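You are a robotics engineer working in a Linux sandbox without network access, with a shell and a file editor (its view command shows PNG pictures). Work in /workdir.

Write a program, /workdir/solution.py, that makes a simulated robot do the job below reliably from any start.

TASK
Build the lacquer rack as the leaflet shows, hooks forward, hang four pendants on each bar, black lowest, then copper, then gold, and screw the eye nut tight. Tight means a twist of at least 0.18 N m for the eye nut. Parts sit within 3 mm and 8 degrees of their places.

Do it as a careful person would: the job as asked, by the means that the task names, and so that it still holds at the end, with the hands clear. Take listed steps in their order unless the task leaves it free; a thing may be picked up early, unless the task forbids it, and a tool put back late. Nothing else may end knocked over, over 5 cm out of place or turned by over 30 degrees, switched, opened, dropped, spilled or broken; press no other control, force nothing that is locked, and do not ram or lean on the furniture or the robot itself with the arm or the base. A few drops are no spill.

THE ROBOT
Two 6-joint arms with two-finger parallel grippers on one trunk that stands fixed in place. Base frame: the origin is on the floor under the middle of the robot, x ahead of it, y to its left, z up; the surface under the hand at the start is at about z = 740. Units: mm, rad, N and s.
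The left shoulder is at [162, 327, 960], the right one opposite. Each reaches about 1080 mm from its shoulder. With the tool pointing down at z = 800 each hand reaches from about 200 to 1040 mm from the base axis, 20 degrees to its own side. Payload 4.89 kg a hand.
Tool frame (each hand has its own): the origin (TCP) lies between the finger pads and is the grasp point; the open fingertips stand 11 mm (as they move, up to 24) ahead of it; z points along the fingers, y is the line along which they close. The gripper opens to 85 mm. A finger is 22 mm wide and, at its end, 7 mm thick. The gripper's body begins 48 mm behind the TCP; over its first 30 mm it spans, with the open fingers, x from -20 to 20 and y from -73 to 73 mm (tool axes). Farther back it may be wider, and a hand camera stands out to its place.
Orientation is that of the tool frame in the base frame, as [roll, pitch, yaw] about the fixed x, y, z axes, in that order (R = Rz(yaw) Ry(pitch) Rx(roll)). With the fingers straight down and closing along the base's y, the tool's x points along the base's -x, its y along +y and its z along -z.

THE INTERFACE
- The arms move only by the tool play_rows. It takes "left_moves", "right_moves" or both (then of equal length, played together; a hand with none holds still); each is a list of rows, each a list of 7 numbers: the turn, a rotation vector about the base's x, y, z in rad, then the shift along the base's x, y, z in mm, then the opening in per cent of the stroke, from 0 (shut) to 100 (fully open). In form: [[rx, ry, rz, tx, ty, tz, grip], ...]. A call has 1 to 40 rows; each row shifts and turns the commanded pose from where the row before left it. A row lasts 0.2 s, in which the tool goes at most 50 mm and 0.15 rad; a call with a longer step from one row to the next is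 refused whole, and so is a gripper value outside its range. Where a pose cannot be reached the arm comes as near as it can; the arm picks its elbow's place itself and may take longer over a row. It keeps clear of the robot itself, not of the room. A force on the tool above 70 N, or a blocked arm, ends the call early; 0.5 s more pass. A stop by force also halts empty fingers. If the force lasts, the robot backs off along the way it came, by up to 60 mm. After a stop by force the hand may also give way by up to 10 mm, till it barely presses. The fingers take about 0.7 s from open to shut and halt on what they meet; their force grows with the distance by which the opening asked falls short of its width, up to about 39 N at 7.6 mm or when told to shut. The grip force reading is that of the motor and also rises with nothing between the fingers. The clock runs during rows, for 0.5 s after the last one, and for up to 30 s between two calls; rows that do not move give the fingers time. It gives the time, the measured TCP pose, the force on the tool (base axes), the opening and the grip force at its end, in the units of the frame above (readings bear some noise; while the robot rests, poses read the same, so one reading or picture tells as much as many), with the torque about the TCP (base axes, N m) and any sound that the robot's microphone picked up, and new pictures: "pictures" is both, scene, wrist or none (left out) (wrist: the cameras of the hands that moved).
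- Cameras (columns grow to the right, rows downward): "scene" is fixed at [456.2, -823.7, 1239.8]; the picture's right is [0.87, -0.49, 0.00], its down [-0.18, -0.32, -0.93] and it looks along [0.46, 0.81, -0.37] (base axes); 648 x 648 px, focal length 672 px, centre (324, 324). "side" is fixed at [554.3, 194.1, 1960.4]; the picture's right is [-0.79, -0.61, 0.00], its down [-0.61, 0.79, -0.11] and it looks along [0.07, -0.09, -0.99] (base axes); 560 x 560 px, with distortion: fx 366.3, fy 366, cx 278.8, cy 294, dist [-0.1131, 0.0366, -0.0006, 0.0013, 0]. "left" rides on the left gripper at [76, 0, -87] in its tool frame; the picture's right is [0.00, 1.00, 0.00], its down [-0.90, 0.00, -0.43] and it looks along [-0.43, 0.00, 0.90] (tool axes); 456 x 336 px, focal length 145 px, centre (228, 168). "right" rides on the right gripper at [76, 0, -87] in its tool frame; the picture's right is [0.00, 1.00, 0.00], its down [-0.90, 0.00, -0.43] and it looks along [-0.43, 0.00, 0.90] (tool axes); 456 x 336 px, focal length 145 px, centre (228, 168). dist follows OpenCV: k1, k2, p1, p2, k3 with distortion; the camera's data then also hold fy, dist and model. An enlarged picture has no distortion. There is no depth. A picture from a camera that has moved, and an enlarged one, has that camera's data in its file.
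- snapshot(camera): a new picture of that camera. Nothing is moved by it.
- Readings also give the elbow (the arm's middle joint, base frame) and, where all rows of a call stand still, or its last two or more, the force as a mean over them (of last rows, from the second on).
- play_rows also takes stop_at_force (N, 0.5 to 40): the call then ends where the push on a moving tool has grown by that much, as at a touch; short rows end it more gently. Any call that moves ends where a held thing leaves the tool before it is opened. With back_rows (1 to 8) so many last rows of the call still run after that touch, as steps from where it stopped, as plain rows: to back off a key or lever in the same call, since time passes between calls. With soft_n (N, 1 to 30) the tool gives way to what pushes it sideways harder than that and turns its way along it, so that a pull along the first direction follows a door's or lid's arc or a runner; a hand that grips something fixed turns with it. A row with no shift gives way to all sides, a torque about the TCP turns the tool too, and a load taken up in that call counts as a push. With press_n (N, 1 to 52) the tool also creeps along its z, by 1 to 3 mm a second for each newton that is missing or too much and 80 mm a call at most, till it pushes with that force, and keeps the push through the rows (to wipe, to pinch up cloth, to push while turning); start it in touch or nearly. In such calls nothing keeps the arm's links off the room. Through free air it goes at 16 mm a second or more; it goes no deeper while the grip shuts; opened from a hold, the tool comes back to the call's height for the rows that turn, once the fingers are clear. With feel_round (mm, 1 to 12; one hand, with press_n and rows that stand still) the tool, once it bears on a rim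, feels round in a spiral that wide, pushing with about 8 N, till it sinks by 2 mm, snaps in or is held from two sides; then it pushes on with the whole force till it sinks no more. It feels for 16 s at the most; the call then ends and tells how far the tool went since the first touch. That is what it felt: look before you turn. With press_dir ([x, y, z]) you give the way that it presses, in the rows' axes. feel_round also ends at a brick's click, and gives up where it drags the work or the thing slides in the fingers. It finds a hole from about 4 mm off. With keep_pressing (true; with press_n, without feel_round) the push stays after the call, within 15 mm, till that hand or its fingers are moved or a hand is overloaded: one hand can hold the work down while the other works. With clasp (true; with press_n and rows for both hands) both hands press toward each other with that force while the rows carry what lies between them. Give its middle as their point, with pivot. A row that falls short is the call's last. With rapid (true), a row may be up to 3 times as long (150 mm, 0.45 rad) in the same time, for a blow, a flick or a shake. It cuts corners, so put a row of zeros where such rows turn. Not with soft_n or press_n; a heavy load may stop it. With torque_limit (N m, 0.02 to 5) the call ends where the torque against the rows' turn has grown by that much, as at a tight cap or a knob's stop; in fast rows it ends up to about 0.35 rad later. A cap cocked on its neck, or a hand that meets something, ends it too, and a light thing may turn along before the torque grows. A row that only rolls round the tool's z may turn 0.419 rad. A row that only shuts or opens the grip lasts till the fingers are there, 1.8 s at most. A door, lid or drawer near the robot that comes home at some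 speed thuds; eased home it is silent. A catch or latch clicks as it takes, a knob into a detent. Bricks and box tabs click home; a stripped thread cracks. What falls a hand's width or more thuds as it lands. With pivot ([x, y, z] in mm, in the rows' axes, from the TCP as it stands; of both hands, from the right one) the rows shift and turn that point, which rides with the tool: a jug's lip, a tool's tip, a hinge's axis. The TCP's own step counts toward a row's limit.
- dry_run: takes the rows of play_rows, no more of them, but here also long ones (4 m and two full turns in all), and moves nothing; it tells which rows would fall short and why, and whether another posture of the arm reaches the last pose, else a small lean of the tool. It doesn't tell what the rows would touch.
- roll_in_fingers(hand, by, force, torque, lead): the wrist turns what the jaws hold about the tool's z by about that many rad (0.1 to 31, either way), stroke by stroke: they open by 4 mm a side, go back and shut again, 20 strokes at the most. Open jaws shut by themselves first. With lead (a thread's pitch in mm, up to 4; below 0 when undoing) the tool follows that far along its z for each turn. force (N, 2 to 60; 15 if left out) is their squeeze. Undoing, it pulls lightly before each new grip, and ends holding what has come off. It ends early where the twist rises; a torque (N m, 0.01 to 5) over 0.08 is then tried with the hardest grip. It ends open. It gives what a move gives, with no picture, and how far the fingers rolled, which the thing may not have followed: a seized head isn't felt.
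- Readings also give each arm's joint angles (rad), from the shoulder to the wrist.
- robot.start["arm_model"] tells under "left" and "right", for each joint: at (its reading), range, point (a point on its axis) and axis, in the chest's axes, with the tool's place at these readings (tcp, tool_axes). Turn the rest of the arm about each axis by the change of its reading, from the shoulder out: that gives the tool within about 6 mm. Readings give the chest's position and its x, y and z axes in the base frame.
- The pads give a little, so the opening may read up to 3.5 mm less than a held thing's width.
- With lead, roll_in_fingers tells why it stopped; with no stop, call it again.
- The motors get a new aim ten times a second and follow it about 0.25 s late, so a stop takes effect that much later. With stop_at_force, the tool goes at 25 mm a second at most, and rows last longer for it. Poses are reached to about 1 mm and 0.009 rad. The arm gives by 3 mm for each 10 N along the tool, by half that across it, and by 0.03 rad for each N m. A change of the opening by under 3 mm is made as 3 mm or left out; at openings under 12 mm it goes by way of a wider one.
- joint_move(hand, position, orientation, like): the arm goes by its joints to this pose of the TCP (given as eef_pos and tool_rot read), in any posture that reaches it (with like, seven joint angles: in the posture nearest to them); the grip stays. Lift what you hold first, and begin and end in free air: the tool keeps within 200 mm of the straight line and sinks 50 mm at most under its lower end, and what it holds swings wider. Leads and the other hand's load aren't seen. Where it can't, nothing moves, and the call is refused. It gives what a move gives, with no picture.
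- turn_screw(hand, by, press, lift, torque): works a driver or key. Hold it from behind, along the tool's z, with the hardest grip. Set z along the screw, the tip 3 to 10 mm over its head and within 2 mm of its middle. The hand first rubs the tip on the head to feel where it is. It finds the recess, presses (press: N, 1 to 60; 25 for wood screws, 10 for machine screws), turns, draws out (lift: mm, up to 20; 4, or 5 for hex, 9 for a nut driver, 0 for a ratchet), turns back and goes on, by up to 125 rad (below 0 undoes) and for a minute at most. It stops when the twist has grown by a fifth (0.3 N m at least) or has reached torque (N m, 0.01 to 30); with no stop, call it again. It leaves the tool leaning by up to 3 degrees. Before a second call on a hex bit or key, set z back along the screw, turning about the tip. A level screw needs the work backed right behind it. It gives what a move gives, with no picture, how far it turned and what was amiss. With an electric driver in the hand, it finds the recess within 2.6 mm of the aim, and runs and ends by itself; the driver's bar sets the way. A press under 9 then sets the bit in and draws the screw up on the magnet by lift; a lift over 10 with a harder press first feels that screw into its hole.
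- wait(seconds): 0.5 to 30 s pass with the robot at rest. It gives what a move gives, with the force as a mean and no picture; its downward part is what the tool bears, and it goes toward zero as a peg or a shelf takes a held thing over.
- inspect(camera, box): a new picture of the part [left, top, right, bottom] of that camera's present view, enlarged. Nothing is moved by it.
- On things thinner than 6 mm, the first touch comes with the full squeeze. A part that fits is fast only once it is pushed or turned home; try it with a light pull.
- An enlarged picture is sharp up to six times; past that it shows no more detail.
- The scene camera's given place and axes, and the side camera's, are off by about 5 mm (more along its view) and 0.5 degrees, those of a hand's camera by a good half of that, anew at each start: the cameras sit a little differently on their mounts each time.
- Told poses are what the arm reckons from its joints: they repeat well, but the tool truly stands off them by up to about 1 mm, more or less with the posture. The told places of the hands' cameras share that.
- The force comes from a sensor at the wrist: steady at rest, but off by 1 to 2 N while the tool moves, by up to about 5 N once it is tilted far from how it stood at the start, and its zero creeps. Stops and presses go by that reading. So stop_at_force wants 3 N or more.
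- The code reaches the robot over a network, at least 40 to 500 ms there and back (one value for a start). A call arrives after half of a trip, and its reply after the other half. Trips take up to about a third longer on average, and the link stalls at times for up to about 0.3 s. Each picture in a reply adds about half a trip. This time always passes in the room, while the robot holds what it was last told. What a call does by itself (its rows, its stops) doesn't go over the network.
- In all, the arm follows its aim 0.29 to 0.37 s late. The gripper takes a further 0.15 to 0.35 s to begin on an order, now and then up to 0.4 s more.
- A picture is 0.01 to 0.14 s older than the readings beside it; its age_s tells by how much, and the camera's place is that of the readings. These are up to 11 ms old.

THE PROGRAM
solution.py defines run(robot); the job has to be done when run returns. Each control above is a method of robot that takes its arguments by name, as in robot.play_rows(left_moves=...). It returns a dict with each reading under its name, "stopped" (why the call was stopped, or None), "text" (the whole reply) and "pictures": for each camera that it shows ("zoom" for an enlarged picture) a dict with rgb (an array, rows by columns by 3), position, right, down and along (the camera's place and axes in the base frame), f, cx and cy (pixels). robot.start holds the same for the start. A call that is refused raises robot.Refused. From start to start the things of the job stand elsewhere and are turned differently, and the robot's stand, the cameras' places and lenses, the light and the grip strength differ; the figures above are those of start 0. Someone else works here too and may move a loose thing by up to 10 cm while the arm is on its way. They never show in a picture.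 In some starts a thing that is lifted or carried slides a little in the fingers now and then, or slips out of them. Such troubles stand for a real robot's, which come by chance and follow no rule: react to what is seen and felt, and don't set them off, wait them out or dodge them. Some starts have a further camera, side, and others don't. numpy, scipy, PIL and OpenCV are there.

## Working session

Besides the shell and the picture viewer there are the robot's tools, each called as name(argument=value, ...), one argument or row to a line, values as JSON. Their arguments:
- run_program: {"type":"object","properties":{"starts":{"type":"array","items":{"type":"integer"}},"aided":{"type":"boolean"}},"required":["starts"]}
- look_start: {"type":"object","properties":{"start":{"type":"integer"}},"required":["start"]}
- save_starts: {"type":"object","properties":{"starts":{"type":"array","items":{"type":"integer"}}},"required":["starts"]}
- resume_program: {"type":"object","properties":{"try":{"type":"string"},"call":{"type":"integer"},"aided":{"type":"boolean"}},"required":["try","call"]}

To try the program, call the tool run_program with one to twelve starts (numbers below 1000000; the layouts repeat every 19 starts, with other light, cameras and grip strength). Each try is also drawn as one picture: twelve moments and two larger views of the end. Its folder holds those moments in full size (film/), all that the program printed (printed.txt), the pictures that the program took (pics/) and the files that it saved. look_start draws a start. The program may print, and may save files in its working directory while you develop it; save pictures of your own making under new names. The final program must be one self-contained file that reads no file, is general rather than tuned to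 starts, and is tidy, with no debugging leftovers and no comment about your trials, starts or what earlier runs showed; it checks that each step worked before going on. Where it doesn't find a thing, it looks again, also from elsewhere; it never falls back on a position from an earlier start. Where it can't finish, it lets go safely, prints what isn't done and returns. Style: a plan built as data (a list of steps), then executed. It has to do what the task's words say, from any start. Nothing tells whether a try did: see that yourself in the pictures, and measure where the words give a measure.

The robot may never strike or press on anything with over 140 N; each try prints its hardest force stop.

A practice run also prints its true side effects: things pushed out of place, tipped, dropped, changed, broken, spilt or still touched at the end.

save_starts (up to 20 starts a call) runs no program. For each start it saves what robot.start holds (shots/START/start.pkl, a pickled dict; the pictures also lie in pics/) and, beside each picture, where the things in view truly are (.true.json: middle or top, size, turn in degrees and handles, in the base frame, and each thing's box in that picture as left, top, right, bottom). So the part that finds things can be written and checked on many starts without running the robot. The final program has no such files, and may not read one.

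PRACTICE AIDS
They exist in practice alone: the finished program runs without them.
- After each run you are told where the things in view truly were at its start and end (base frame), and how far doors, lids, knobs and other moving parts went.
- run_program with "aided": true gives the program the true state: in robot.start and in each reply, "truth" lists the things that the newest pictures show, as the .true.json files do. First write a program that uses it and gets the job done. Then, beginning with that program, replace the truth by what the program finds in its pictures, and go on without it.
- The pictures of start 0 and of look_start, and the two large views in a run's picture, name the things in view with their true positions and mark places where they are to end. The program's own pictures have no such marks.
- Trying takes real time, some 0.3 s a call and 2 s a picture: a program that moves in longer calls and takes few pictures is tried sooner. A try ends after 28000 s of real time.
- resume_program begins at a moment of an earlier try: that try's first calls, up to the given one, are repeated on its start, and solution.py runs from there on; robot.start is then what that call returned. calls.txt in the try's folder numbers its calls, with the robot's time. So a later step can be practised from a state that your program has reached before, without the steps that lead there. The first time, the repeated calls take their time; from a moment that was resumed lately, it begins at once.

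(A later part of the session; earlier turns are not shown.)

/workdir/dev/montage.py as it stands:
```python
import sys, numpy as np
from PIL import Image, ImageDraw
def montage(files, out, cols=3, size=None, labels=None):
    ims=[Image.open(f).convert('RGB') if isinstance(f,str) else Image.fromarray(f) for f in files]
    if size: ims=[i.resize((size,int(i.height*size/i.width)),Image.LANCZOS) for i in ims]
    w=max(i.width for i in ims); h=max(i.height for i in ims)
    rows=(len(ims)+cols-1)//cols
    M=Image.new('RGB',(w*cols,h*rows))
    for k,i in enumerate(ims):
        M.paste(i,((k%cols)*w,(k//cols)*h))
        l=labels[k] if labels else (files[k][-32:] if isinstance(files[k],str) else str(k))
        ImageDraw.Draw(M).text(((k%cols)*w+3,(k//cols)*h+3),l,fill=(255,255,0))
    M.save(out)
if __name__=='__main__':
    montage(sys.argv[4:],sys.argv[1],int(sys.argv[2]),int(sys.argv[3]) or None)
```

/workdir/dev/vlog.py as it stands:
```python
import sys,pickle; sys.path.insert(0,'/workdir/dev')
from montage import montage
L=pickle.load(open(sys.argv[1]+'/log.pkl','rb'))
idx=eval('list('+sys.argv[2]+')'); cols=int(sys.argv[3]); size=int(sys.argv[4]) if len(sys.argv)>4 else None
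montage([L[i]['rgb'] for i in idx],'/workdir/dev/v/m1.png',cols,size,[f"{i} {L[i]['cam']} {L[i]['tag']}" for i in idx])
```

resume_program(
  try="runs/005_start5",
  call=79,
  aided=true,
)

```text
start 5: the program ran to its end; ended at 284 s after 74 calls; force stops 0; side effects: none; picture: runs/008_start5/film.png
truly, at the start (base frame, mm): rack foot middle [755.0, 30.0, 859.0], turned -90.0 degrees; spacer sleeve middle [760.0, 154.0, 767.0], turned -113.0 degrees; hook bar middle [563.0, 74.0, 748.0], turned -54.0 degrees; black fan pendant middle [655.0, 235.0, 770.0], turned -90.0 degrees; black fan pendant middle [691.0, -175.0, 770.0], turned -90.0 degrees; black fan pendant middle [763.0, 235.0, 770.0], turned -90.0 degrees; black fan pendant middle [799.0, -175.0, 770.0], turned -90.0 degrees; spacer sleeve middle [794.0, 331.0, 767.0], turned -136.0 degrees; hook bar middle [861.0, 30.0, 748.0], turned -90.0 degrees; copper fan pendant middle [655.0, -175.0, 770.0], turned -90.0 degrees; copper fan pendant middle [727.0, 235.0, 770.0], turned -90.0 degrees; copper fan pendant middle [763.0, -175.0, 770.0], turned -90.0 degrees; copper fan pendant middle [835.0, 235.0, 770.0], turned -90.0 degrees; spacer sleeve middle [699.0, -103.0, 767.0], turned 139.0 degrees; hook bar middle [924.0, 30.0, 748.0], turned -90.0 degrees; gold fan pendant middle [691.0, 235.0, 770.0], turned -90.0 degrees
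truly, at the end (base frame, mm): rack foot middle [521.0, 29.0, 859.0], turned -90.0 degrees; spacer sleeve middle [760.0, 154.0, 767.0], turned -113.0 degrees; hook bar middle [535.0, 29.0, 818.0], turned -90.0 degrees; black fan pendant middle [526.0, 67.0, 800.0], turned -90.0 degrees; black fan pendant middle [527.0, -9.0, 800.0], turned -90.0 degrees; black fan pendant middle [526.0, 142.0, 800.0], turned -90.0 degrees; black fan pendant middle [527.0, -84.0, 800.0], turned -90.0 degrees; spacer sleeve middle [794.0, 331.0, 767.0], turned -136.0 degrees; hook bar middle [861.0, 30.0, 748.0], turned -90.0 degrees; copper fan pendant middle [655.0, -175.0, 770.0], turned -90.0 degrees; copper fan pendant middle [727.0, 235.0, 770.0], turned -90.0 degrees; copper fan pendant middle [763.0, -175.0, 770.0], turned -90.0 degrees; copper fan pendant middle [835.0, 235.0, 770.0], turned -90.0 degrees; spacer sleeve middle [545.0, 29.0, 783.0], turned 125.0 degrees; hook bar middle [924.0, 30.0, 748.0], turned -90.0 degrees; gold fan pendant middle [691.0, 235.0, 770.0], turned -90.0 degrees
at t=159 p=[680.0,-174.5,784.1] F=[0.6,-0.5,0.0] T=[0.06,0.06,0.01] gap=59.7
gripped t=162 p=[680.0,-174.5,784.2] F=[0.7,-0.6,0.2] T=[0.07,0.08,0.0] gap=49.5
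on t=175 p=[514.8,-8.7,814.5] F=[-0.5,-0.3,-0.5] T=[0.08,-0.17,0.02] gap=49.5
open t=177 p=[514.7,-8.7,814.5] F=[-0.7,-0.8,-0.6] T=[0.11,-0.11,0.02] gap=58.5
[('hook ', [535.0, 29.0, 818.0], -90.0, 0, [245.0, 45.0, 16.0]), ('black', [526.0, -9.0, 800.0], -90.0, 3, [50.0, 3.0, 49.0])]
at t=191 p=[645.1,234.7,784.7] F=[0.1,0.0,0.4] T=[-0.01,0.01,0.01] gap=59.3
gripped t=193 p=[645.0,234.7,784.8] F=[0.4,0.0,0.2] T=[0.01,0.04,0.01] gap=49.5
on t=206 p=[514.6,66.8,815.2] F=[1.8,-0.2,2.8] T=[-0.12,-0.01,-0.02] gap=49.5
open t=208 p=[514.3,66.8,814.1] F=[0.0,0.5,0.9] T=[-0.09,0.01,-0.01] gap=58.5
[('hook ', [535.0, 29.0, 818.0], -89.0, 0, [245.0, 45.0, 16.0]), ('black', [528.0, 67.0, 800.0], -89.0, 3, [50.0, 3.0, 49.0]), ('black', [527.0, -9.0, 800.0], -89.0, 1, [50.0, 3.0, 49.0])]
at t=222 p=[789.1,-175.4,784.6] F=[-0.4,-1.0,-0.5] T=[0.13,-0.07,0.01] gap=58.5
gripped t=224 p=[788.9,-175.2,784.7] F=[0.2,-0.3,-1.1] T=[0.03,-0.01,0.0] gap=49.5
on t=237 p=[515.3,-83.9,813.7] F=[0.0,-0.3,-0.5] T=[0.05,-0.03,0.03] gap=49.5
open t=240 p=[515.3,-84.0,813.7] F=[-0.3,-0.2,-0.4] T=[0.03,-0.05,0.01] gap=58.5
[('hook ', [535.0, 29.0, 818.0], -90.0, 0, [245.0, 45.0, 16.0]), ('black', [528.0, 67.0, 800.0], -90.0, 1, [50.0, 3.0, 49.0]), ('black', [526.0, -9.0, 800.0], -90.0, 1, [50.0, 3.0, 49.0]), ('black', [526.0, -84.0, 799.0], -90.0, 1, [50.0, 3.0, 49.0])]
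at t=253 p=[753.4,235.1,783.9] F=[0.3,0.3,0.0] T=[-0.05,0.02,0.01] gap=58.5
gripped t=256 p=[753.3,235.1,784.1] F=[0.4,0.2,0.7] T=[-0.04,0.05,0.02] gap=49.5
on t=268 p=[513.0,142.9,815.1] F=[0.9,-2.3,2.7] T=[-0.07,0.05,-0.03] gap=49.5
open t=271 p=[512.8,143.1,814.0] F=[0.3,0.6,0.4] T=[-0.1,0.04,-0.02] gap=58.5
[('hook ', [535.0, 29.0, 818.0], -90.0, 0, [245.0, 45.0, 16.0]), ('black', [526.0, 67.0, 800.0], -90.0, 1, [50.0, 3.0, 49.0]), ('black', [527.0, -9.0, 800.0], -90.0, 1, [50.0, 3.0, 49.0]), ('black', [526.0, 142.0, 800.0], -90.0, 2, [50.0, 3.0, 49.0]), ('black', [527.0, -84.0, 800.0], -90.0, 1, [50.0, 3.0, 49.0])]
```

```bash
cd /workdir; d=$(ls -d runs/* | tail -1); echo $d; cut -c1-360 $d/printed.txt | sed 's/, /,/g' | head -14; python3 dev/vlog.py $d "range(len(L))" 5 380
```

```text
runs/008_start5
at t=159 p=[680.0,-174.5,784.1] F=[0.6,-0.5,0.0] T=[0.06,0.06,0.01] gap=59.7
gripped t=162 p=[680.0,-174.5,784.2] F=[0.7,-0.6,0.2] T=[0.07,0.08,0.0] gap=49.5
on t=175 p=[514.8,-8.7,814.5] F=[-0.5,-0.3,-0.5] T=[0.08,-0.17,0.02] gap=49.5
open t=177 p=[514.7,-8.7,814.5] F=[-0.7,-0.8,-0.6] T=[0.11,-0.11,0.02] gap=58.5
[('hook ',[535.0,29.0,818.0],-90.0,0,[245.0,45.0,16.0]),('black',[526.0,-9.0,800.0],-90.0,3,[50.0,3.0,49.0])]
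at t=191 p=[645.1,234.7,784.7] F=[0.1,0.0,0.4] T=[-0.01,0.01,0.01] gap=59.3
gripped t=193 p=[645.0,234.7,784.8] F=[0.4,0.0,0.2] T=[0.01,0.04,0.01] gap=49.5
on t=206 p=[514.6,66.8,815.2] F=[1.8,-0.2,2.8] T=[-0.12,-0.01,-0.02] gap=49.5
open t=208 p=[514.3,66.8,814.1] F=[0.0,0.5,0.9] T=[-0.09,0.01,-0.01] gap=58.5
[('hook ',[535.0,29.0,818.0],-89.0,0,[245.0,45.0,16.0]),('black',[528.0,67.0,800.0],-89.0,3,[50.0,3.0,49.0]),('black',[527.0,-9.0,800.0],-89.0,1,[50.0,3.0,49.0])]
at t=222 p=[789.1,-175.4,784.6] F=[-0.4,-1.0,-0.5] T=[0.13,-0.07,0.01] gap=58.5
gripped t=224 p=[788.9,-175.2,784.7] F=[0.2,-0.3,-1.1] T=[0.03,-0.01,0.0] gap=49.5
on t=237 p=[515.3,-83.9,813.7] F=[0.0,-0.3,-0.5] T=[0.05,-0.03,0.03] gap=49.5
open t=240 p=[515.3,-84.0,813.7] F=[-0.3,-0.2,-0.4] T=[0.03,-0.05,0.01] gap=58.5
```

View /workdir/dev/v/m1.png

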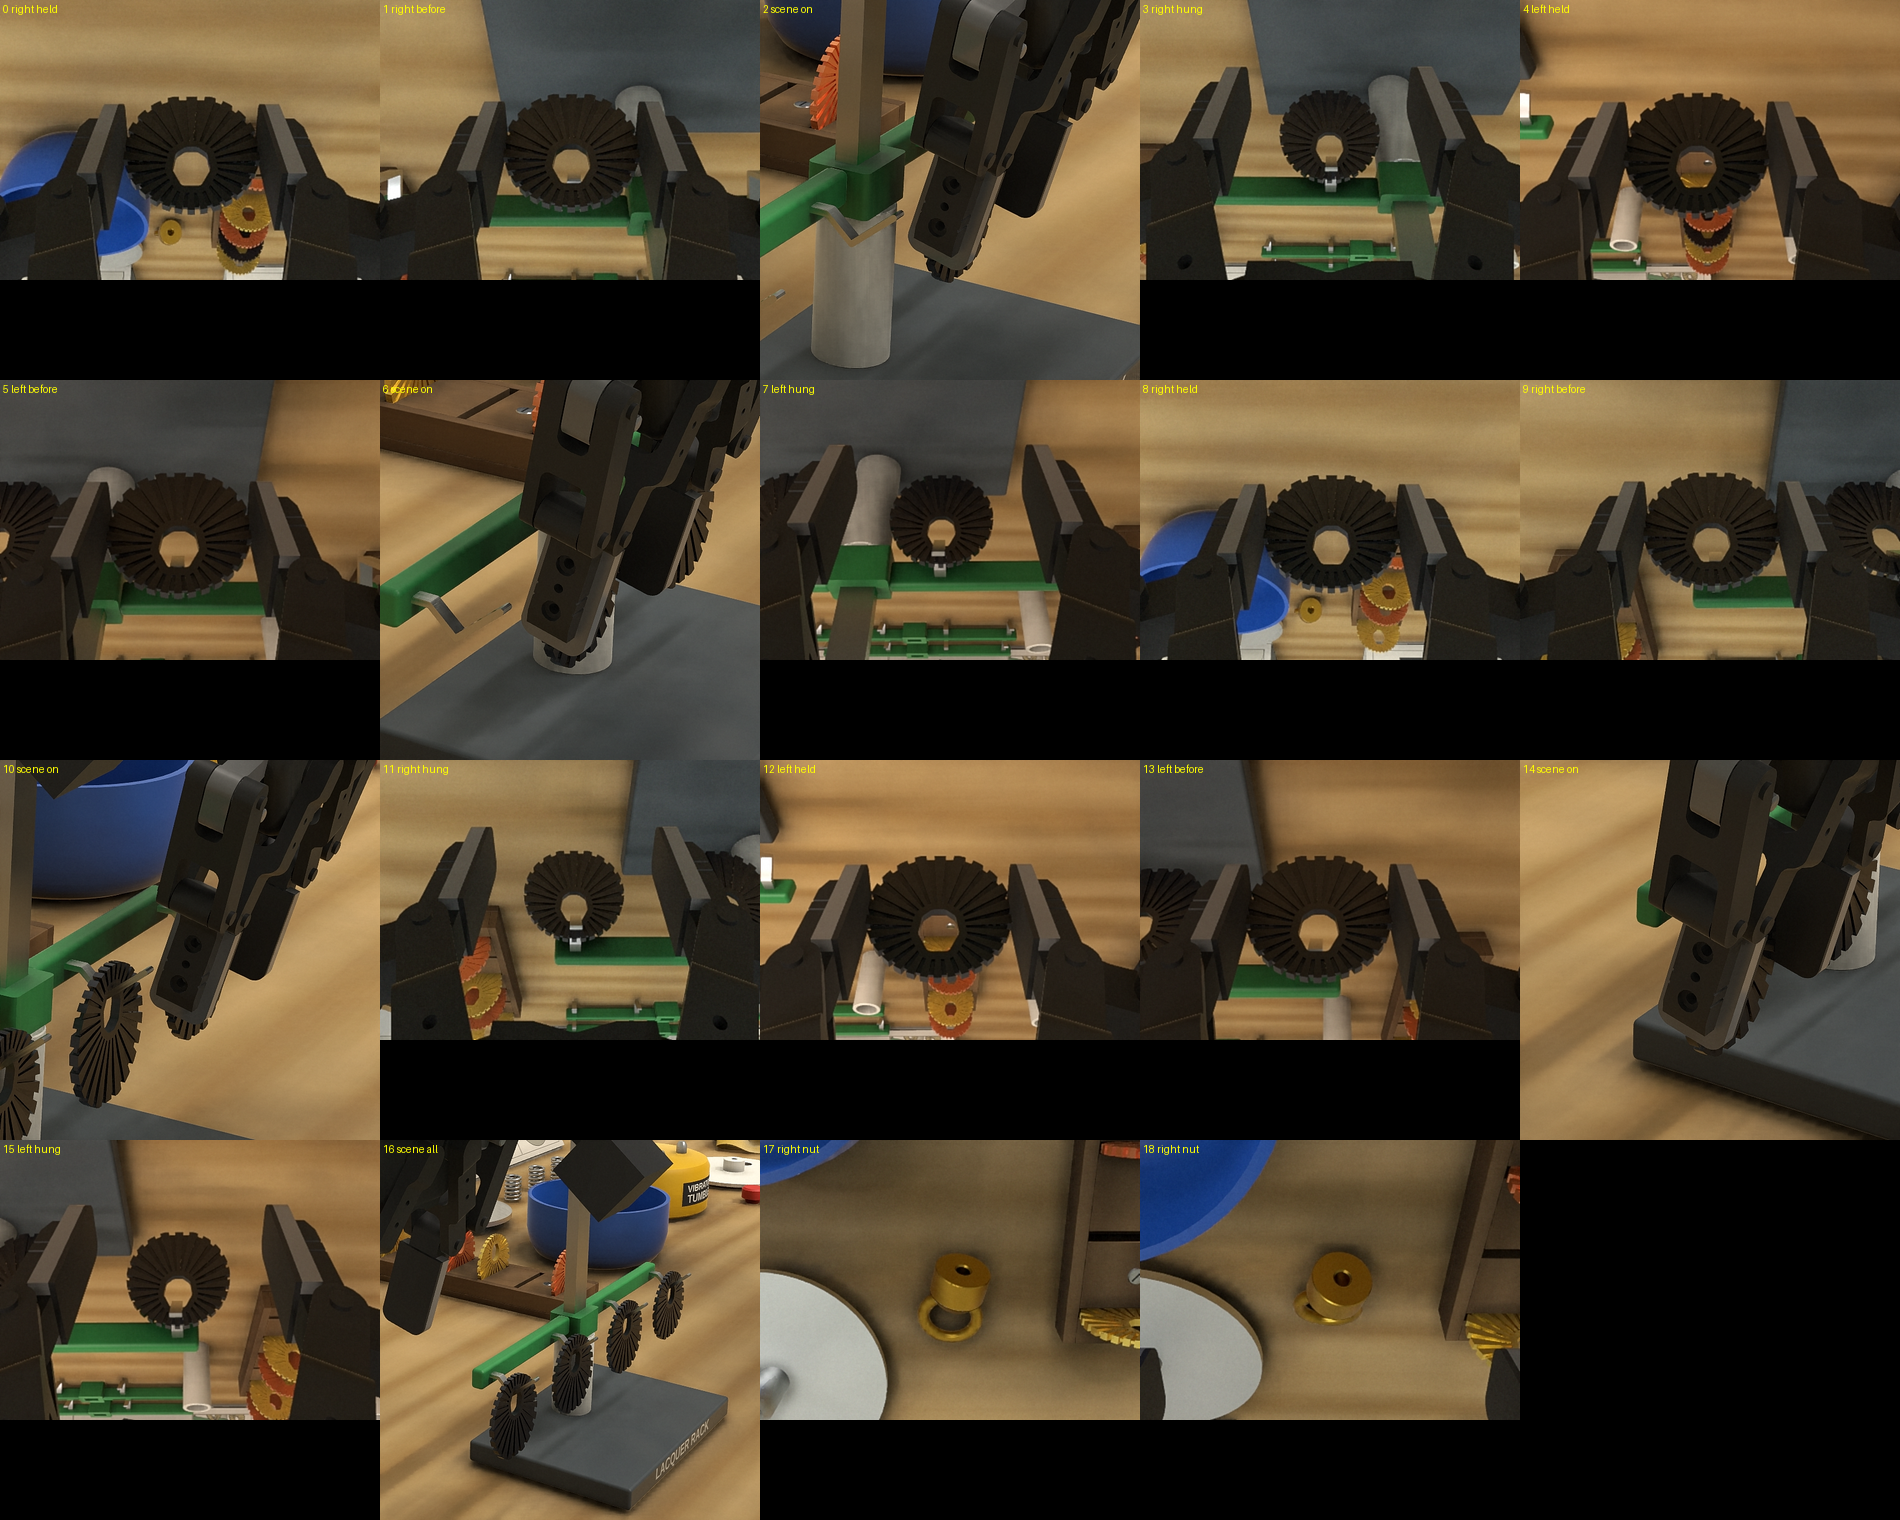

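```bash
cd /workdir; ls; ls dev dev/x dev/src runs; cat dev/x/lib.py
```

```text
dev
pics
runs
shots
solution.py
start0
dev:
S.pkl
calfit.py
montage.py
rect.py
src
v
vc.py
vlog.py
x

dev/src:

dev/x:
e1.py
e2.py
e3.py
lib.py

runs:
002_start9
003_start3
004_start4
005_start5
008_start5
import numpy as np, pickle
from scipy.spatial.transform import Rotation as Rot
def rz(a): return Rot.from_rotvec([0,0,a]).as_matrix()
def ry(a): return Rot.from_rotvec([0,a,0]).as_matrix()
def rx(a): return Rot.from_rotvec([a,0,0]).as_matrix()
DOWN=np.diag([-1.,1,-1])
D=np.radians
def tool(yaw=0,tilt=0,spin=0): return rz(D(yaw))@ry(-D(tilt))@DOWN@rz(D(spin))
class X:
    def __init__(s,robot):
        s.r=robot; s.last=dict(robot.start); s.g={h:min(100,s.last[h+'_finger_gap']/.85) for h in('left','right')}; s.log=[]; s.loud=False
    def upd(s,r):
        s.last.update({k:v for k,v in r.items() if k!='pictures'}); return r
    def pose(s,h): return np.array(s.last[h+'_eef_pos']),Rot.from_euler('xyz',s.last[h+'_tool_rot']).as_matrix()
    def go(s,h,p=None,R=None,g=None,step=45,rstep=.13,hold=0,**kw):
        p0,R0=s.pose(h)
        p=p0 if p is None else np.array(p,float); R=R0 if R is None else R
        if g is not None: s.g[h]=g
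        w=Rot.from_matrix(R@R0.T).as_rotvec()
        n=int(max(1,np.ceil(np.linalg.norm(p-p0)/step),np.ceil(np.linalg.norm(w)/rstep)))
        rows=[[*(w/n),*((p-p0)/n),s.g[h]]]*n+[[0]*6+[s.g[h]]]*hold
        for i in range(0,len(rows),40):
            r=s.upd(s.r.play_rows(**{h+'_moves':[[float(v) for v in x] for x in rows[i:i+40]]},**kw))
            if r['stopped']: break
        s.show(h,r); return r
    def path(s,h,pts,g=None,step=8,hold=0,**kw):
        p0=s.pose(h)[0]; rows=[]
        for p in pts:
            n=int(max(1,np.ceil(np.linalg.norm(p-p0)/step))); rows+=[[0,0,0,*map(float,(p-p0)/n),s.g[h]]]*n; p0=p
        r=s.upd(s.r.play_rows(**{h+'_moves':rows+[[0]*6+[s.g[h]]]*hold},**kw)); s.show(h,r); return r
    def tell(s,h,tag=''):
        L=s.last; print(tag,f"t={L['time']:.0f} p={L[h+'_eef_pos']} F={L[h+'_contact_force']} T={L[h+'_ft_torque']} gap={L[h+'_finger_gap']}".replace(', ',','))
    def by(s,h,d,**kw): return s.go(h,s.pose(h)[0]+d,**kw)
    def grip(s,h,g,**kw):
        s.g[h]=g
        r=s.upd(s.r.play_rows(**{h+'_moves':[[0]*6+[g]]},**kw)); s.show(h,r); return r
    def show(s,h,r):
        L=s.last
        if r['stopped'] or s.loud: print(f"t={L['time']:.0f} {h[0]} p={L[h+'_eef_pos']} F={L[h+'_contact_force']} T={L[h+'_ft_torque']} gap={L[h+'_finger_gap']}".replace(', ',','), (r["stopped"] or "")[:28], [l[:150] for l in r['text'].split('\n') if l and not l.startswith(("stopped in","left_","right_","chest","time",'left j','right j'))] or '')
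    def snap(s,cam,tag=''):
        p=s.r.snapshot(camera=cam)['pictures'][cam]; s.keep(cam,p,tag); return p
    def keep(s,cam,p,tag):
        s.log.append(dict(p,cam=cam,tag=tag,state={k:v for k,v in s.last.items() if k.startswith(('left_','right_'))}))
    def camof(s,cam):
        if cam in('left','right'):
            p,R=s.pose(cam); return dict(position=p+R@[76,0,-87],right=R@[0,1,0],down=R@[-.904,0,-.428],along=R@[-.428,0,.904],f=145.2,cx=228,cy=168),(456,336)
        c=s.r.start['pictures'][cam]; return c,c['rgb'].shape[1::-1]
    def zoom(s,cam,P,k,tag=''):
        c,(W,H)=s.camof(cam); d=np.array(P,float)-c['position']; z=d@c['along']
        u,v=c['cx']+c['f']*(d@c['right'])/z,c['cy']+c['f']*(d@c['down'])/z
        w,h=W/k,H/k; l=min(max(u-w/2,0),W-w); t=min(max(v-h/2,0),H-h)
        p=s.r.inspect(camera=cam,box=[round(l),round(t),round(l+w),round(t+h)])['pictures']['zoom']; s.keep(cam,p,tag); return p
    def truth(s,name): return [t for t in s.last.get('truth',[]) if name in t['name']]
    def save(s): pickle.dump(s.log,open('log.pkl','wb'))

def tip(g): return 10.7+np.sqrt(57.1**2-(g/2-4.9)**2)-43
def vv(yaw): return np.array([-np.sin(D(yaw)),np.cos(D(yaw)),0])
def fine(x,h,p,R,**kw):
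    x.go(h,p,R,hold=1,**kw)
    return x.go(h,p,R,hold=1)
Z=np.array([0,0,1.])
```

```bash
cd /workdir; cat dev/x/e2.py; echo ------; cat dev/x/e3.py; echo -----; cat dev/calfit.py; echo ----; cat dev/vc.py dev/rect.py dev/vlog.py dev/montage.py
```

```text
def run(robot):
    x=X(robot)
    try:
        h='right'
        x.go('left',[560,400,1030],tool())
        x.go(h,[480,-250,850],tool(),hold=1); x.zoom(h,[480,-250,860],2,'cal'); x.zoom(h,[480,-250,860],3,'cal')
        hub=np.array([563,74,740])+11.5*vv(-54)
        R=tool(-54+180)
        x.go(h,hub+[0,0,110],R,g=50); fine(x,h,hub+[0,0,40],R)
        x.by(h,[0,0,-25],stop_at_force=4); x.by(h,[0,0,4]); x.grip(h,0)
        z=x.pose(h)[0][2]
        x.by(h,[0,0,40],hold=3); x.go(h,[450,-230,z+40],tool(90)); x.by(h,[0,0,-35]); x.by(h,[0,0,-8],stop_at_force=4); x.grip(h,50); x.by(h,[0,0,100],pictures='scene')
        print(x.truth('bar'))
        x.go(h,[600,-100,1030],tool(90),g=50); fine(x,h,[780,30,1020],tool(90)); fine(x,h,[780,30,940],tool(90)); x.grip(h,0)
        x.by(h,[0,0,10],step=5,hold=3); x.zoom('scene',[780,30,850],2.5,'foot lifted')
        x.go(h,[545,30,950],tool(90),step=25,hold=2); x.by(h,[0,0,-12],stop_at_force=15,hold=0); x.upd(robot.wait(seconds=.5)); x.show(h,dict(stopped=None,text=''))
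        fine(x,h,[545,30,940],tool(90))
        x.grip(h,50); x.by(h,[0,0,90],pictures='scene'); print(x.truth('foot'))
        post=np.array([545,30,0.])
        # sleeve
        R=tool(0,40); G=np.array([699,-103,776.]); p=G-14*R[:,2]
        x.go(h,[600,-150,1030],tool(0,20)); x.go(h,p+[0,0,100],R,g=55); fine(x,h,p,R); x.zoom(h,G,2.5,'sleeve open'); x.grip(h,0); x.zoom(h,G,2.5,'sleeve held')
        x.by(h,[0,0,270]); top=post+[0,0,978+36+5]-14*R[:,2]; x.go(h,top+[0,0,20]); fine(x,h,top,R); x.zoom(h,post+[0,0,985],2.5,'over'); x.zoom('scene',post+[0,0,985],4,'over')
        x.by(h,[0,0,-30],stop_at_force=6); x.by(h,[0,0,-210],stop_at_force=6); x.zoom('scene',post+[0,0,810],3,'down')
        x.grip(h,55); x.by(h,-60*R[:,2]); x.by(h,[-20,-60,80],pictures='scene'); print(x.truth('sleeve'))
        # bar
        b=min(x.truth('bar'),key=lambda t:t['centre'][0]); hub=np.array(b['centre'])+11.5*vv(b['yaw']); hub[2]=740
        R=tool(b['yaw']+180,40); off=np.array([0,0,14.5])-18*R[:,2]
        x.go(h,hub+off+[0,0,120],R,g=45); fine(x,h,hub+off+[0,0,5],R); x.by(h,[0,0,-12],stop_at_force=4); x.by(h,[0,0,3.5]); x.zoom(h,hub+[0,0,8],3,'hub open'); x.grip(h,0); x.zoom(h,hub+[0,0,8],3,'hub held')
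        off=x.pose(h)[0]-hub; print('off',off)
        x.by(h,[0,0,270]); R=tool(90,40); x.go(h,post+[0,0,1000]+off,R); fine(x,h,post+[0,0,982]+off,R); x.zoom(h,post+[0,0,985],3,'over'); x.zoom('scene',post+[0,0,985],5,'over')
        x.by(h,[0,0,-40],stop_at_force=8); x.zoom('scene',post+[0,0,955],5,'in'); x.by(h,[0,0,-150],stop_at_force=8); x.zoom('scene',post+[0,0,830],3,'down')
        x.grip(h,45); x.by(h,-60*R[:,2]); x.by(h,[0,-60,80],pictures='scene'); print(x.truth('bar'))
        x.go(h,[480,-150,900],tool(90,40)); x.go(h,[525,-130,835],tool(90,45)); x.zoom(h,[525,-80,815],4,'hook side')
        x.go(h,[440,-130,900],tool(0,30));x.go(h,[480,-5,830],tool(0,40)); x.zoom(h,[525,-5,815],3,'hook front'); x.snap(h,'front')
        x.go(h,[440,-130,950],tool(0,30))
    finally: x.save()
------
def run(robot):
    x=X(robot); x.r.start['pictures']={'scene':robot.snapshot(camera='scene')['pictures']['scene']}
    post=np.array([545.8,29.3,810])
    try:
        R=tool(0,15); G=np.array([-6,0,16.6])
        for h,src,hy,fr in (('right',[691,-175,770],-38,20.5),('left',[655,235,770],38,22),('right',[799,-175,770],-114,20.5),('left',[763,235,770],114,23)):
            p=np.array(src)-R@G; home=np.array([490,np.sign(hy)*230,880.])
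            x.go(h,home,R,g=70); x.go(h,p+[0,0,80]); x.go(h,p+[0,0,12],R); x.go(h,p,R,hold=1); x.tell(h,'at')
            x.grip(h,0); x.tell(h,'gripped'); x.by(h,[0,0,70],step=25); x.go(h,home,R,hold=1); x.zoom(h,home+R@G,3,'held')
            H=lambda f,z: post+[-f,hy,z-8]-R@G
            x.go(h,H(75,15)); x.go(h,H(44,14.5),R,hold=1); x.zoom(h,x.pose(h)[0]+R@G,3,'before')
            x.path(h,[H(33,13),H(fr+.5,4),H(fr,-2.5)],step=5,hold=2); x.tell(h,'on'); x.zoom('scene',post+[-20,hy,-5],6,'on')
            x.grip(h,68); x.tell(h,'open'); x.by(h,[-50,0,20],step=15,hold=2); x.zoom(h,post+[-20,hy,-5],3,'hung')
            x.go(h,home+[0,np.sign(hy)*100,50],pictures='scene')
            print([(t['name'][:5],t['centre'],t['yaw'],t['tilt'],t['size']) for t in x.truth('') if t['centre'][0]<600 and t['name'][0] in 'bh'])
        x.zoom('scene',post,3,'all')
        h='right'; x.go(h,[830,-260,880],tool(0,0),g=100,hold=1); x.zoom(h,[825,-258,750],4,'nut')
        x.go(h,[780,-260,840],tool(0,15),hold=1); x.zoom(h,[825,-258,750],4,'nut')
    finally: x.save()
-----
import sys; sys.path.insert(0,'/workdir/dev')
from vc import *
from rect import load
POS=np.array([76.3,0,-87.1]); AX=np.array([[0,1,0],[-.9028,0,-.43],[-.43,0,.9028]]); AX/=np.linalg.norm(AX,axis=1)[:,None]
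L=load('005_start5'); ref=Cam(L[0],POS,AX)
def hit(uv,axis,val):
    d=ref.ray((np.array(uv,float)+[0,400])/4-.5); return POS+d*(val-POS[axis])/d[axis]
segs=[((1326,70),(1382,70),2,9.5),((1314,85),(1297,165),1,42.),((1305,240),(1410,495),1,42.),((1395,80),(1416,114),0,11),((1500,180),(1598,325),0,7),((1450,555),(1300,905),0,19.5),((1050,645),(1160,645),2,-48),((1025,649),(935,677),2,-48),((1205,700),(1265,733),0,14),((1280,743),(1330,785),0,14)]
S=np.array([[hit(a,ax,v),hit(b,ax,v)] for a,b,ax,v in segs])
def pts(S,step=1.5):
    P=[];T=[];I=[];W=[]
    for m in(1,-1):
        for i,(a,b) in enumerate(S*[1,m,1]):
            n=max(3,int(np.linalg.norm(b-a)/step)); w=(np.arange(n)+.5)/n
            P.append(a+w[:,None]*(b-a)); T.append(np.tile((b-a)*m*SG[i],(n,1))); I+= [i]*n; W.append(np.c_[w,np.full(n,m)])
    return np.vstack(P),np.vstack(T),np.array(I),np.vstack(W)
SG=np.array([1,-1,-1,1,1,-1,1,-1,1,1])
def cam(p,q): return Cam(p,POS+q[:3],AX@Rot.from_rotvec(q[3:]).as_matrix().T)
def measure(c,img,P,T,reach):
    uv=c.proj(P); t=c.proj(P+.01*T/np.linalg.norm(T,axis=1)[:,None])-uv; t/=np.linalg.norm(t,axis=1)[:,None]; n=np.c_[t[:,1],-t[:,0]]
    s=np.arange(-reach-1,reach+1.01,.25); pr=samp(img,uv[:,None]+s[None,:,None]*n[:,None])
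    g=(pr[:,8:]-pr[:,:-8]); s=s[4:-4]; rel=g/(pr[:,8:]+pr[:,:-8]+20)
    k=np.argmax(rel,1); r=np.arange(len(k))
    win=np.abs(s[None]-s[k][:,None])<=1.01; gg=np.maximum(g-.5*np.max(g*win,1)[:,None],0)*win
    off=(gg*s).sum(1)/(gg.sum(1)+1e-9); w=np.clip((rel[r,k]-.08)/.15,0,1)
    return uv+off[:,None]*n,n,w
SIG=np.array([2.5]*3+[.005]*3)
def fit(p,S,q=None):
    img=cv2.GaussianBlur(p['rgb'].astype('f4').mean(2),(0,0),.6); P,T,I,W=pts(S); q=np.zeros(6) if q is None else q; k=p['f']/145.2
    for reach in(9*k,6*k,4*k,2.5*k,2,1.5,1.5):
        e,n,w=measure(cam(p,q),img,P,T,reach)
        for it in range(4):
            f=lambda q:((cam(p,q).proj(P)-e)*n).sum(1)
            r=f(q); J=np.stack([(f(q+d)-r)/1e-3 for d in np.diag(SIG*1e-3)],1)
            ww=w/(1+(r/(reach*.25))**2)**2/(.25*reach)**2
            q=q-SIG*np.linalg.solve(J.T@(J*ww[:,None])+np.eye(6),J.T@(ww*r)+q/SIG)
    return q,f(q),w,I,W,n,P
if __name__=='__main__':
    ps=[pickle.load(open(f'/workdir/shots/{s}/start.pkl','rb'))['pictures'][h] for s in range(57) for h in('left','right')]
    Q=[None]*len(ps)
    for rnd in range(5):
        out=[fit(p,S,q) for p,q in zip(ps,Q)]; Q=[o[0] for o in out]
        m=np.median(Q,0)*.5+np.mean(Q,0)*.5; print('mean',m.round(4),'std',np.std(Q,0).round(4),'rms',np.mean([np.sqrt(np.average(np.minimum(o[1]**2,1),weights=o[2])) for o in out]).round(3))
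        # move model so that mean offset is zero, then refit its vertices
        Rm=Rot.from_rotvec(m[3:]*[0,1,0]).as_matrix(); mm=m[:3]*[1,0,1]
        S=(S-POS-mm)@Rm+POS; Q=[q-m*[1,0,1,0,1,0] for q in Q]
        out=[fit(p,S,q) for p,q in zip(ps,Q)]; Q=[o[0] for o in out]
        c=cam(ps[0],np.zeros(6))
        for i in range(len(S)):
            A=[];b=[]
            for q,r,w,I,W,n,P in out:
                k=(I==i)&(w>.5)&(np.abs(r)<1); A.append(np.c_[1-W[k,0],W[k,0]]); b.append(r[k])
            d=np.linalg.lstsq(np.vstack(A),np.concatenate(b),rcond=None)[0]
            n=out[0][5][(out[0][3]==i)&(out[0][4][:,1]==1)][0]
            for j in(0,1):
                z=(S[i,j]-POS)@AX[2]; S[i,j]-=d[j]*z/145.2*(n@AX[:2])
    print(np.array([s[::g] for s,g in zip(S,SG)]).round(2).tolist())
    pickle.dump(S,open('/workdir/dev/S.pkl','wb'))
    print(fit(L[0],S)[0].round(4),fit(L[1],S)[0].round(4),Q[11].round(4))
    L4=load('004_start4'); print([fit(L4[i],S)[0].round(4) for i in(1,2,13,14)],Q[8].round(4))
----
import numpy as np,cv2,pickle,sys
from scipy.spatial.transform import Rotation as Rot
sys.path.insert(0,'/workdir/dev')
from montage import montage
def tip(g): return 10.7+np.sqrt(57.1**2-(g/2-4.9)**2)-43
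class Cam:
    def __init__(s,p,pos=None,ax=None):
        s.rgb=p['rgb']; s.f=p['f']; s.c=np.array([p['cx'],p['cy']])-.5
        s.pos=np.array(p['position'],float) if pos is None else pos
        s.ax=np.array([p['right'],p['down'],p['along']]) if ax is None else ax
    def proj(s,P):
        c=(np.asarray(P,float)-s.pos)@s.ax.T; return c[...,:2]/c[...,2:]*s.f+s.c
    def ray(s,uv):
        uv=np.asarray(uv,float); d=np.concatenate([(uv-s.c)/s.f,np.ones(uv.shape[:-1]+(1,))],-1); return d@s.ax
def samp(img,uv): return cv2.remap(img,uv[...,0].astype('f4'),uv[...,1].astype('f4'),cv2.INTER_LINEAR,borderMode=cv2.BORDER_REPLICATE)
C0=np.array([76,0,-87.]); 
def intool(p,st,h):
    P=np.array(st[h+'_eef_pos']); R=Rot.from_euler('xyz',st[h+'_tool_rot']).as_matrix()
    return R.T@(p['position']-P), np.array([p['right'],p['down'],p['along']])@R
import numpy as np,cv2,pickle,sys
sys.path.insert(0,'/workdir/dev')
from montage import montage
from scipy.spatial.transform import Rotation as Rot
def proj(p,P):
    c=(np.asarray(P,float)-p['position'])@np.array([p['right'],p['down'],p['along']]).T
    return c[...,:2]/c[...,2:]*p['f']+[p['cx'],p['cy']]
def rect(p,o,u,v,ur,vr,s,grid=10,gain=1.0):
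    U,V=np.meshgrid(np.arange(ur[0],ur[1],1/s),np.arange(vr[1],vr[0],-1/s))
    uv=proj(p,np.array(o)+U[...,None]*np.array(u)+V[...,None]*np.array(v))-.5
    im=cv2.remap(p['rgb'],uv[...,0].astype('f4'),uv[...,1].astype('f4'),cv2.INTER_CUBIC)
    im=(255*(im/255.)**(1/gain)).astype('u1')
    ov=im.copy()
    for a in np.arange(np.ceil(ur[0]/grid)*grid,ur[1],grid):
        x=int(round((a-ur[0])*s)); cv2.line(ov,(x,0),(x,9999),(0,255,255),1); cv2.putText(im,f'{a:g}',(x+2,im.shape[0]-4),0,.38,(255,255,255),1); cv2.putText(ov,f'{a:g}',(x+2,im.shape[0]-4),0,.38,(255,255,255),1)
    for a in np.arange(np.ceil(vr[0]/grid)*grid,vr[1],grid):
        y=int(round((vr[1]-a)*s)); cv2.line(ov,(0,y),(9999,y),(0,255,255),1); cv2.putText(im,f'{a:g}',(2,y-2),0,.38,(255,255,255),1); cv2.putText(ov,f'{a:g}',(2,y-2),0,.38,(255,255,255),1)
    return cv2.addWeighted(im,.7,ov,.3,0)
def tcp(l,h): return np.array(l['state'][h+'_eef_pos']),Rot.from_euler('xyz',l['state'][h+'_tool_rot']).as_matrix()
def load(run): return pickle.load(open(f'/workdir/runs/{run}/log.pkl','rb'))
def fix(l,q):
    import calfit as cf
    p,R=tcp(l,l['cam']); c=cf.cam(l,q); ax=c.ax@R.T
    return dict(l,position=p+R@c.pos,right=ax[0],down=ax[1],along=ax[2])
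def qof(start,h):
    import calfit as cf
    return cf.fit(pickle.load(open(f'/workdir/shots/{start}/start.pkl','rb'))['pictures'][h],pickle.load(open('/workdir/dev/S.pkl','rb')))[0]
import sys,pickle; sys.path.insert(0,'/workdir/dev')
from montage import montage
L=pickle.load(open(sys.argv[1]+'/log.pkl','rb'))
idx=eval('list('+sys.argv[2]+')'); cols=int(sys.argv[3]); size=int(sys.argv[4]) if len(sys.argv)>4 else None
montage([L[i]['rgb'] for i in idx],'/workdir/dev/v/m1.png',cols,size,[f"{i} {L[i]['cam']} {L[i]['tag']}" for i in idx])
import sys, numpy as np
from PIL import Image, ImageDraw
def montage(files, out, cols=3, size=None, labels=None):
    ims=[Image.open(f).convert('RGB') if isinstance(f,str) else Image.fromarray(f) for f in files]
    if size: ims=[i.resize((size,int(i.height*size/i.width)),Image.LANCZOS) for i in ims]
    w=max(i.width for i in ims); h=max(i.height for i in ims)
    rows=(len(ims)+cols-1)//cols
    M=Image.new('RGB',(w*cols,h*rows))
    for k,i in enumerate(ims):
        M.paste(i,((k%cols)*w,(k//cols)*h))
        l=labels[k] if labels else (files[k][-32:] if isinstance(files[k],str) else str(k))
        ImageDraw.Draw(M).text(((k%cols)*w+3,(k//cols)*h+3),l,fill=(255,255,0))
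    M.save(out)
if __name__=='__main__':
    montage(sys.argv[4:],sys.argv[1],int(sys.argv[2]),int(sys.argv[3]) or None)
```

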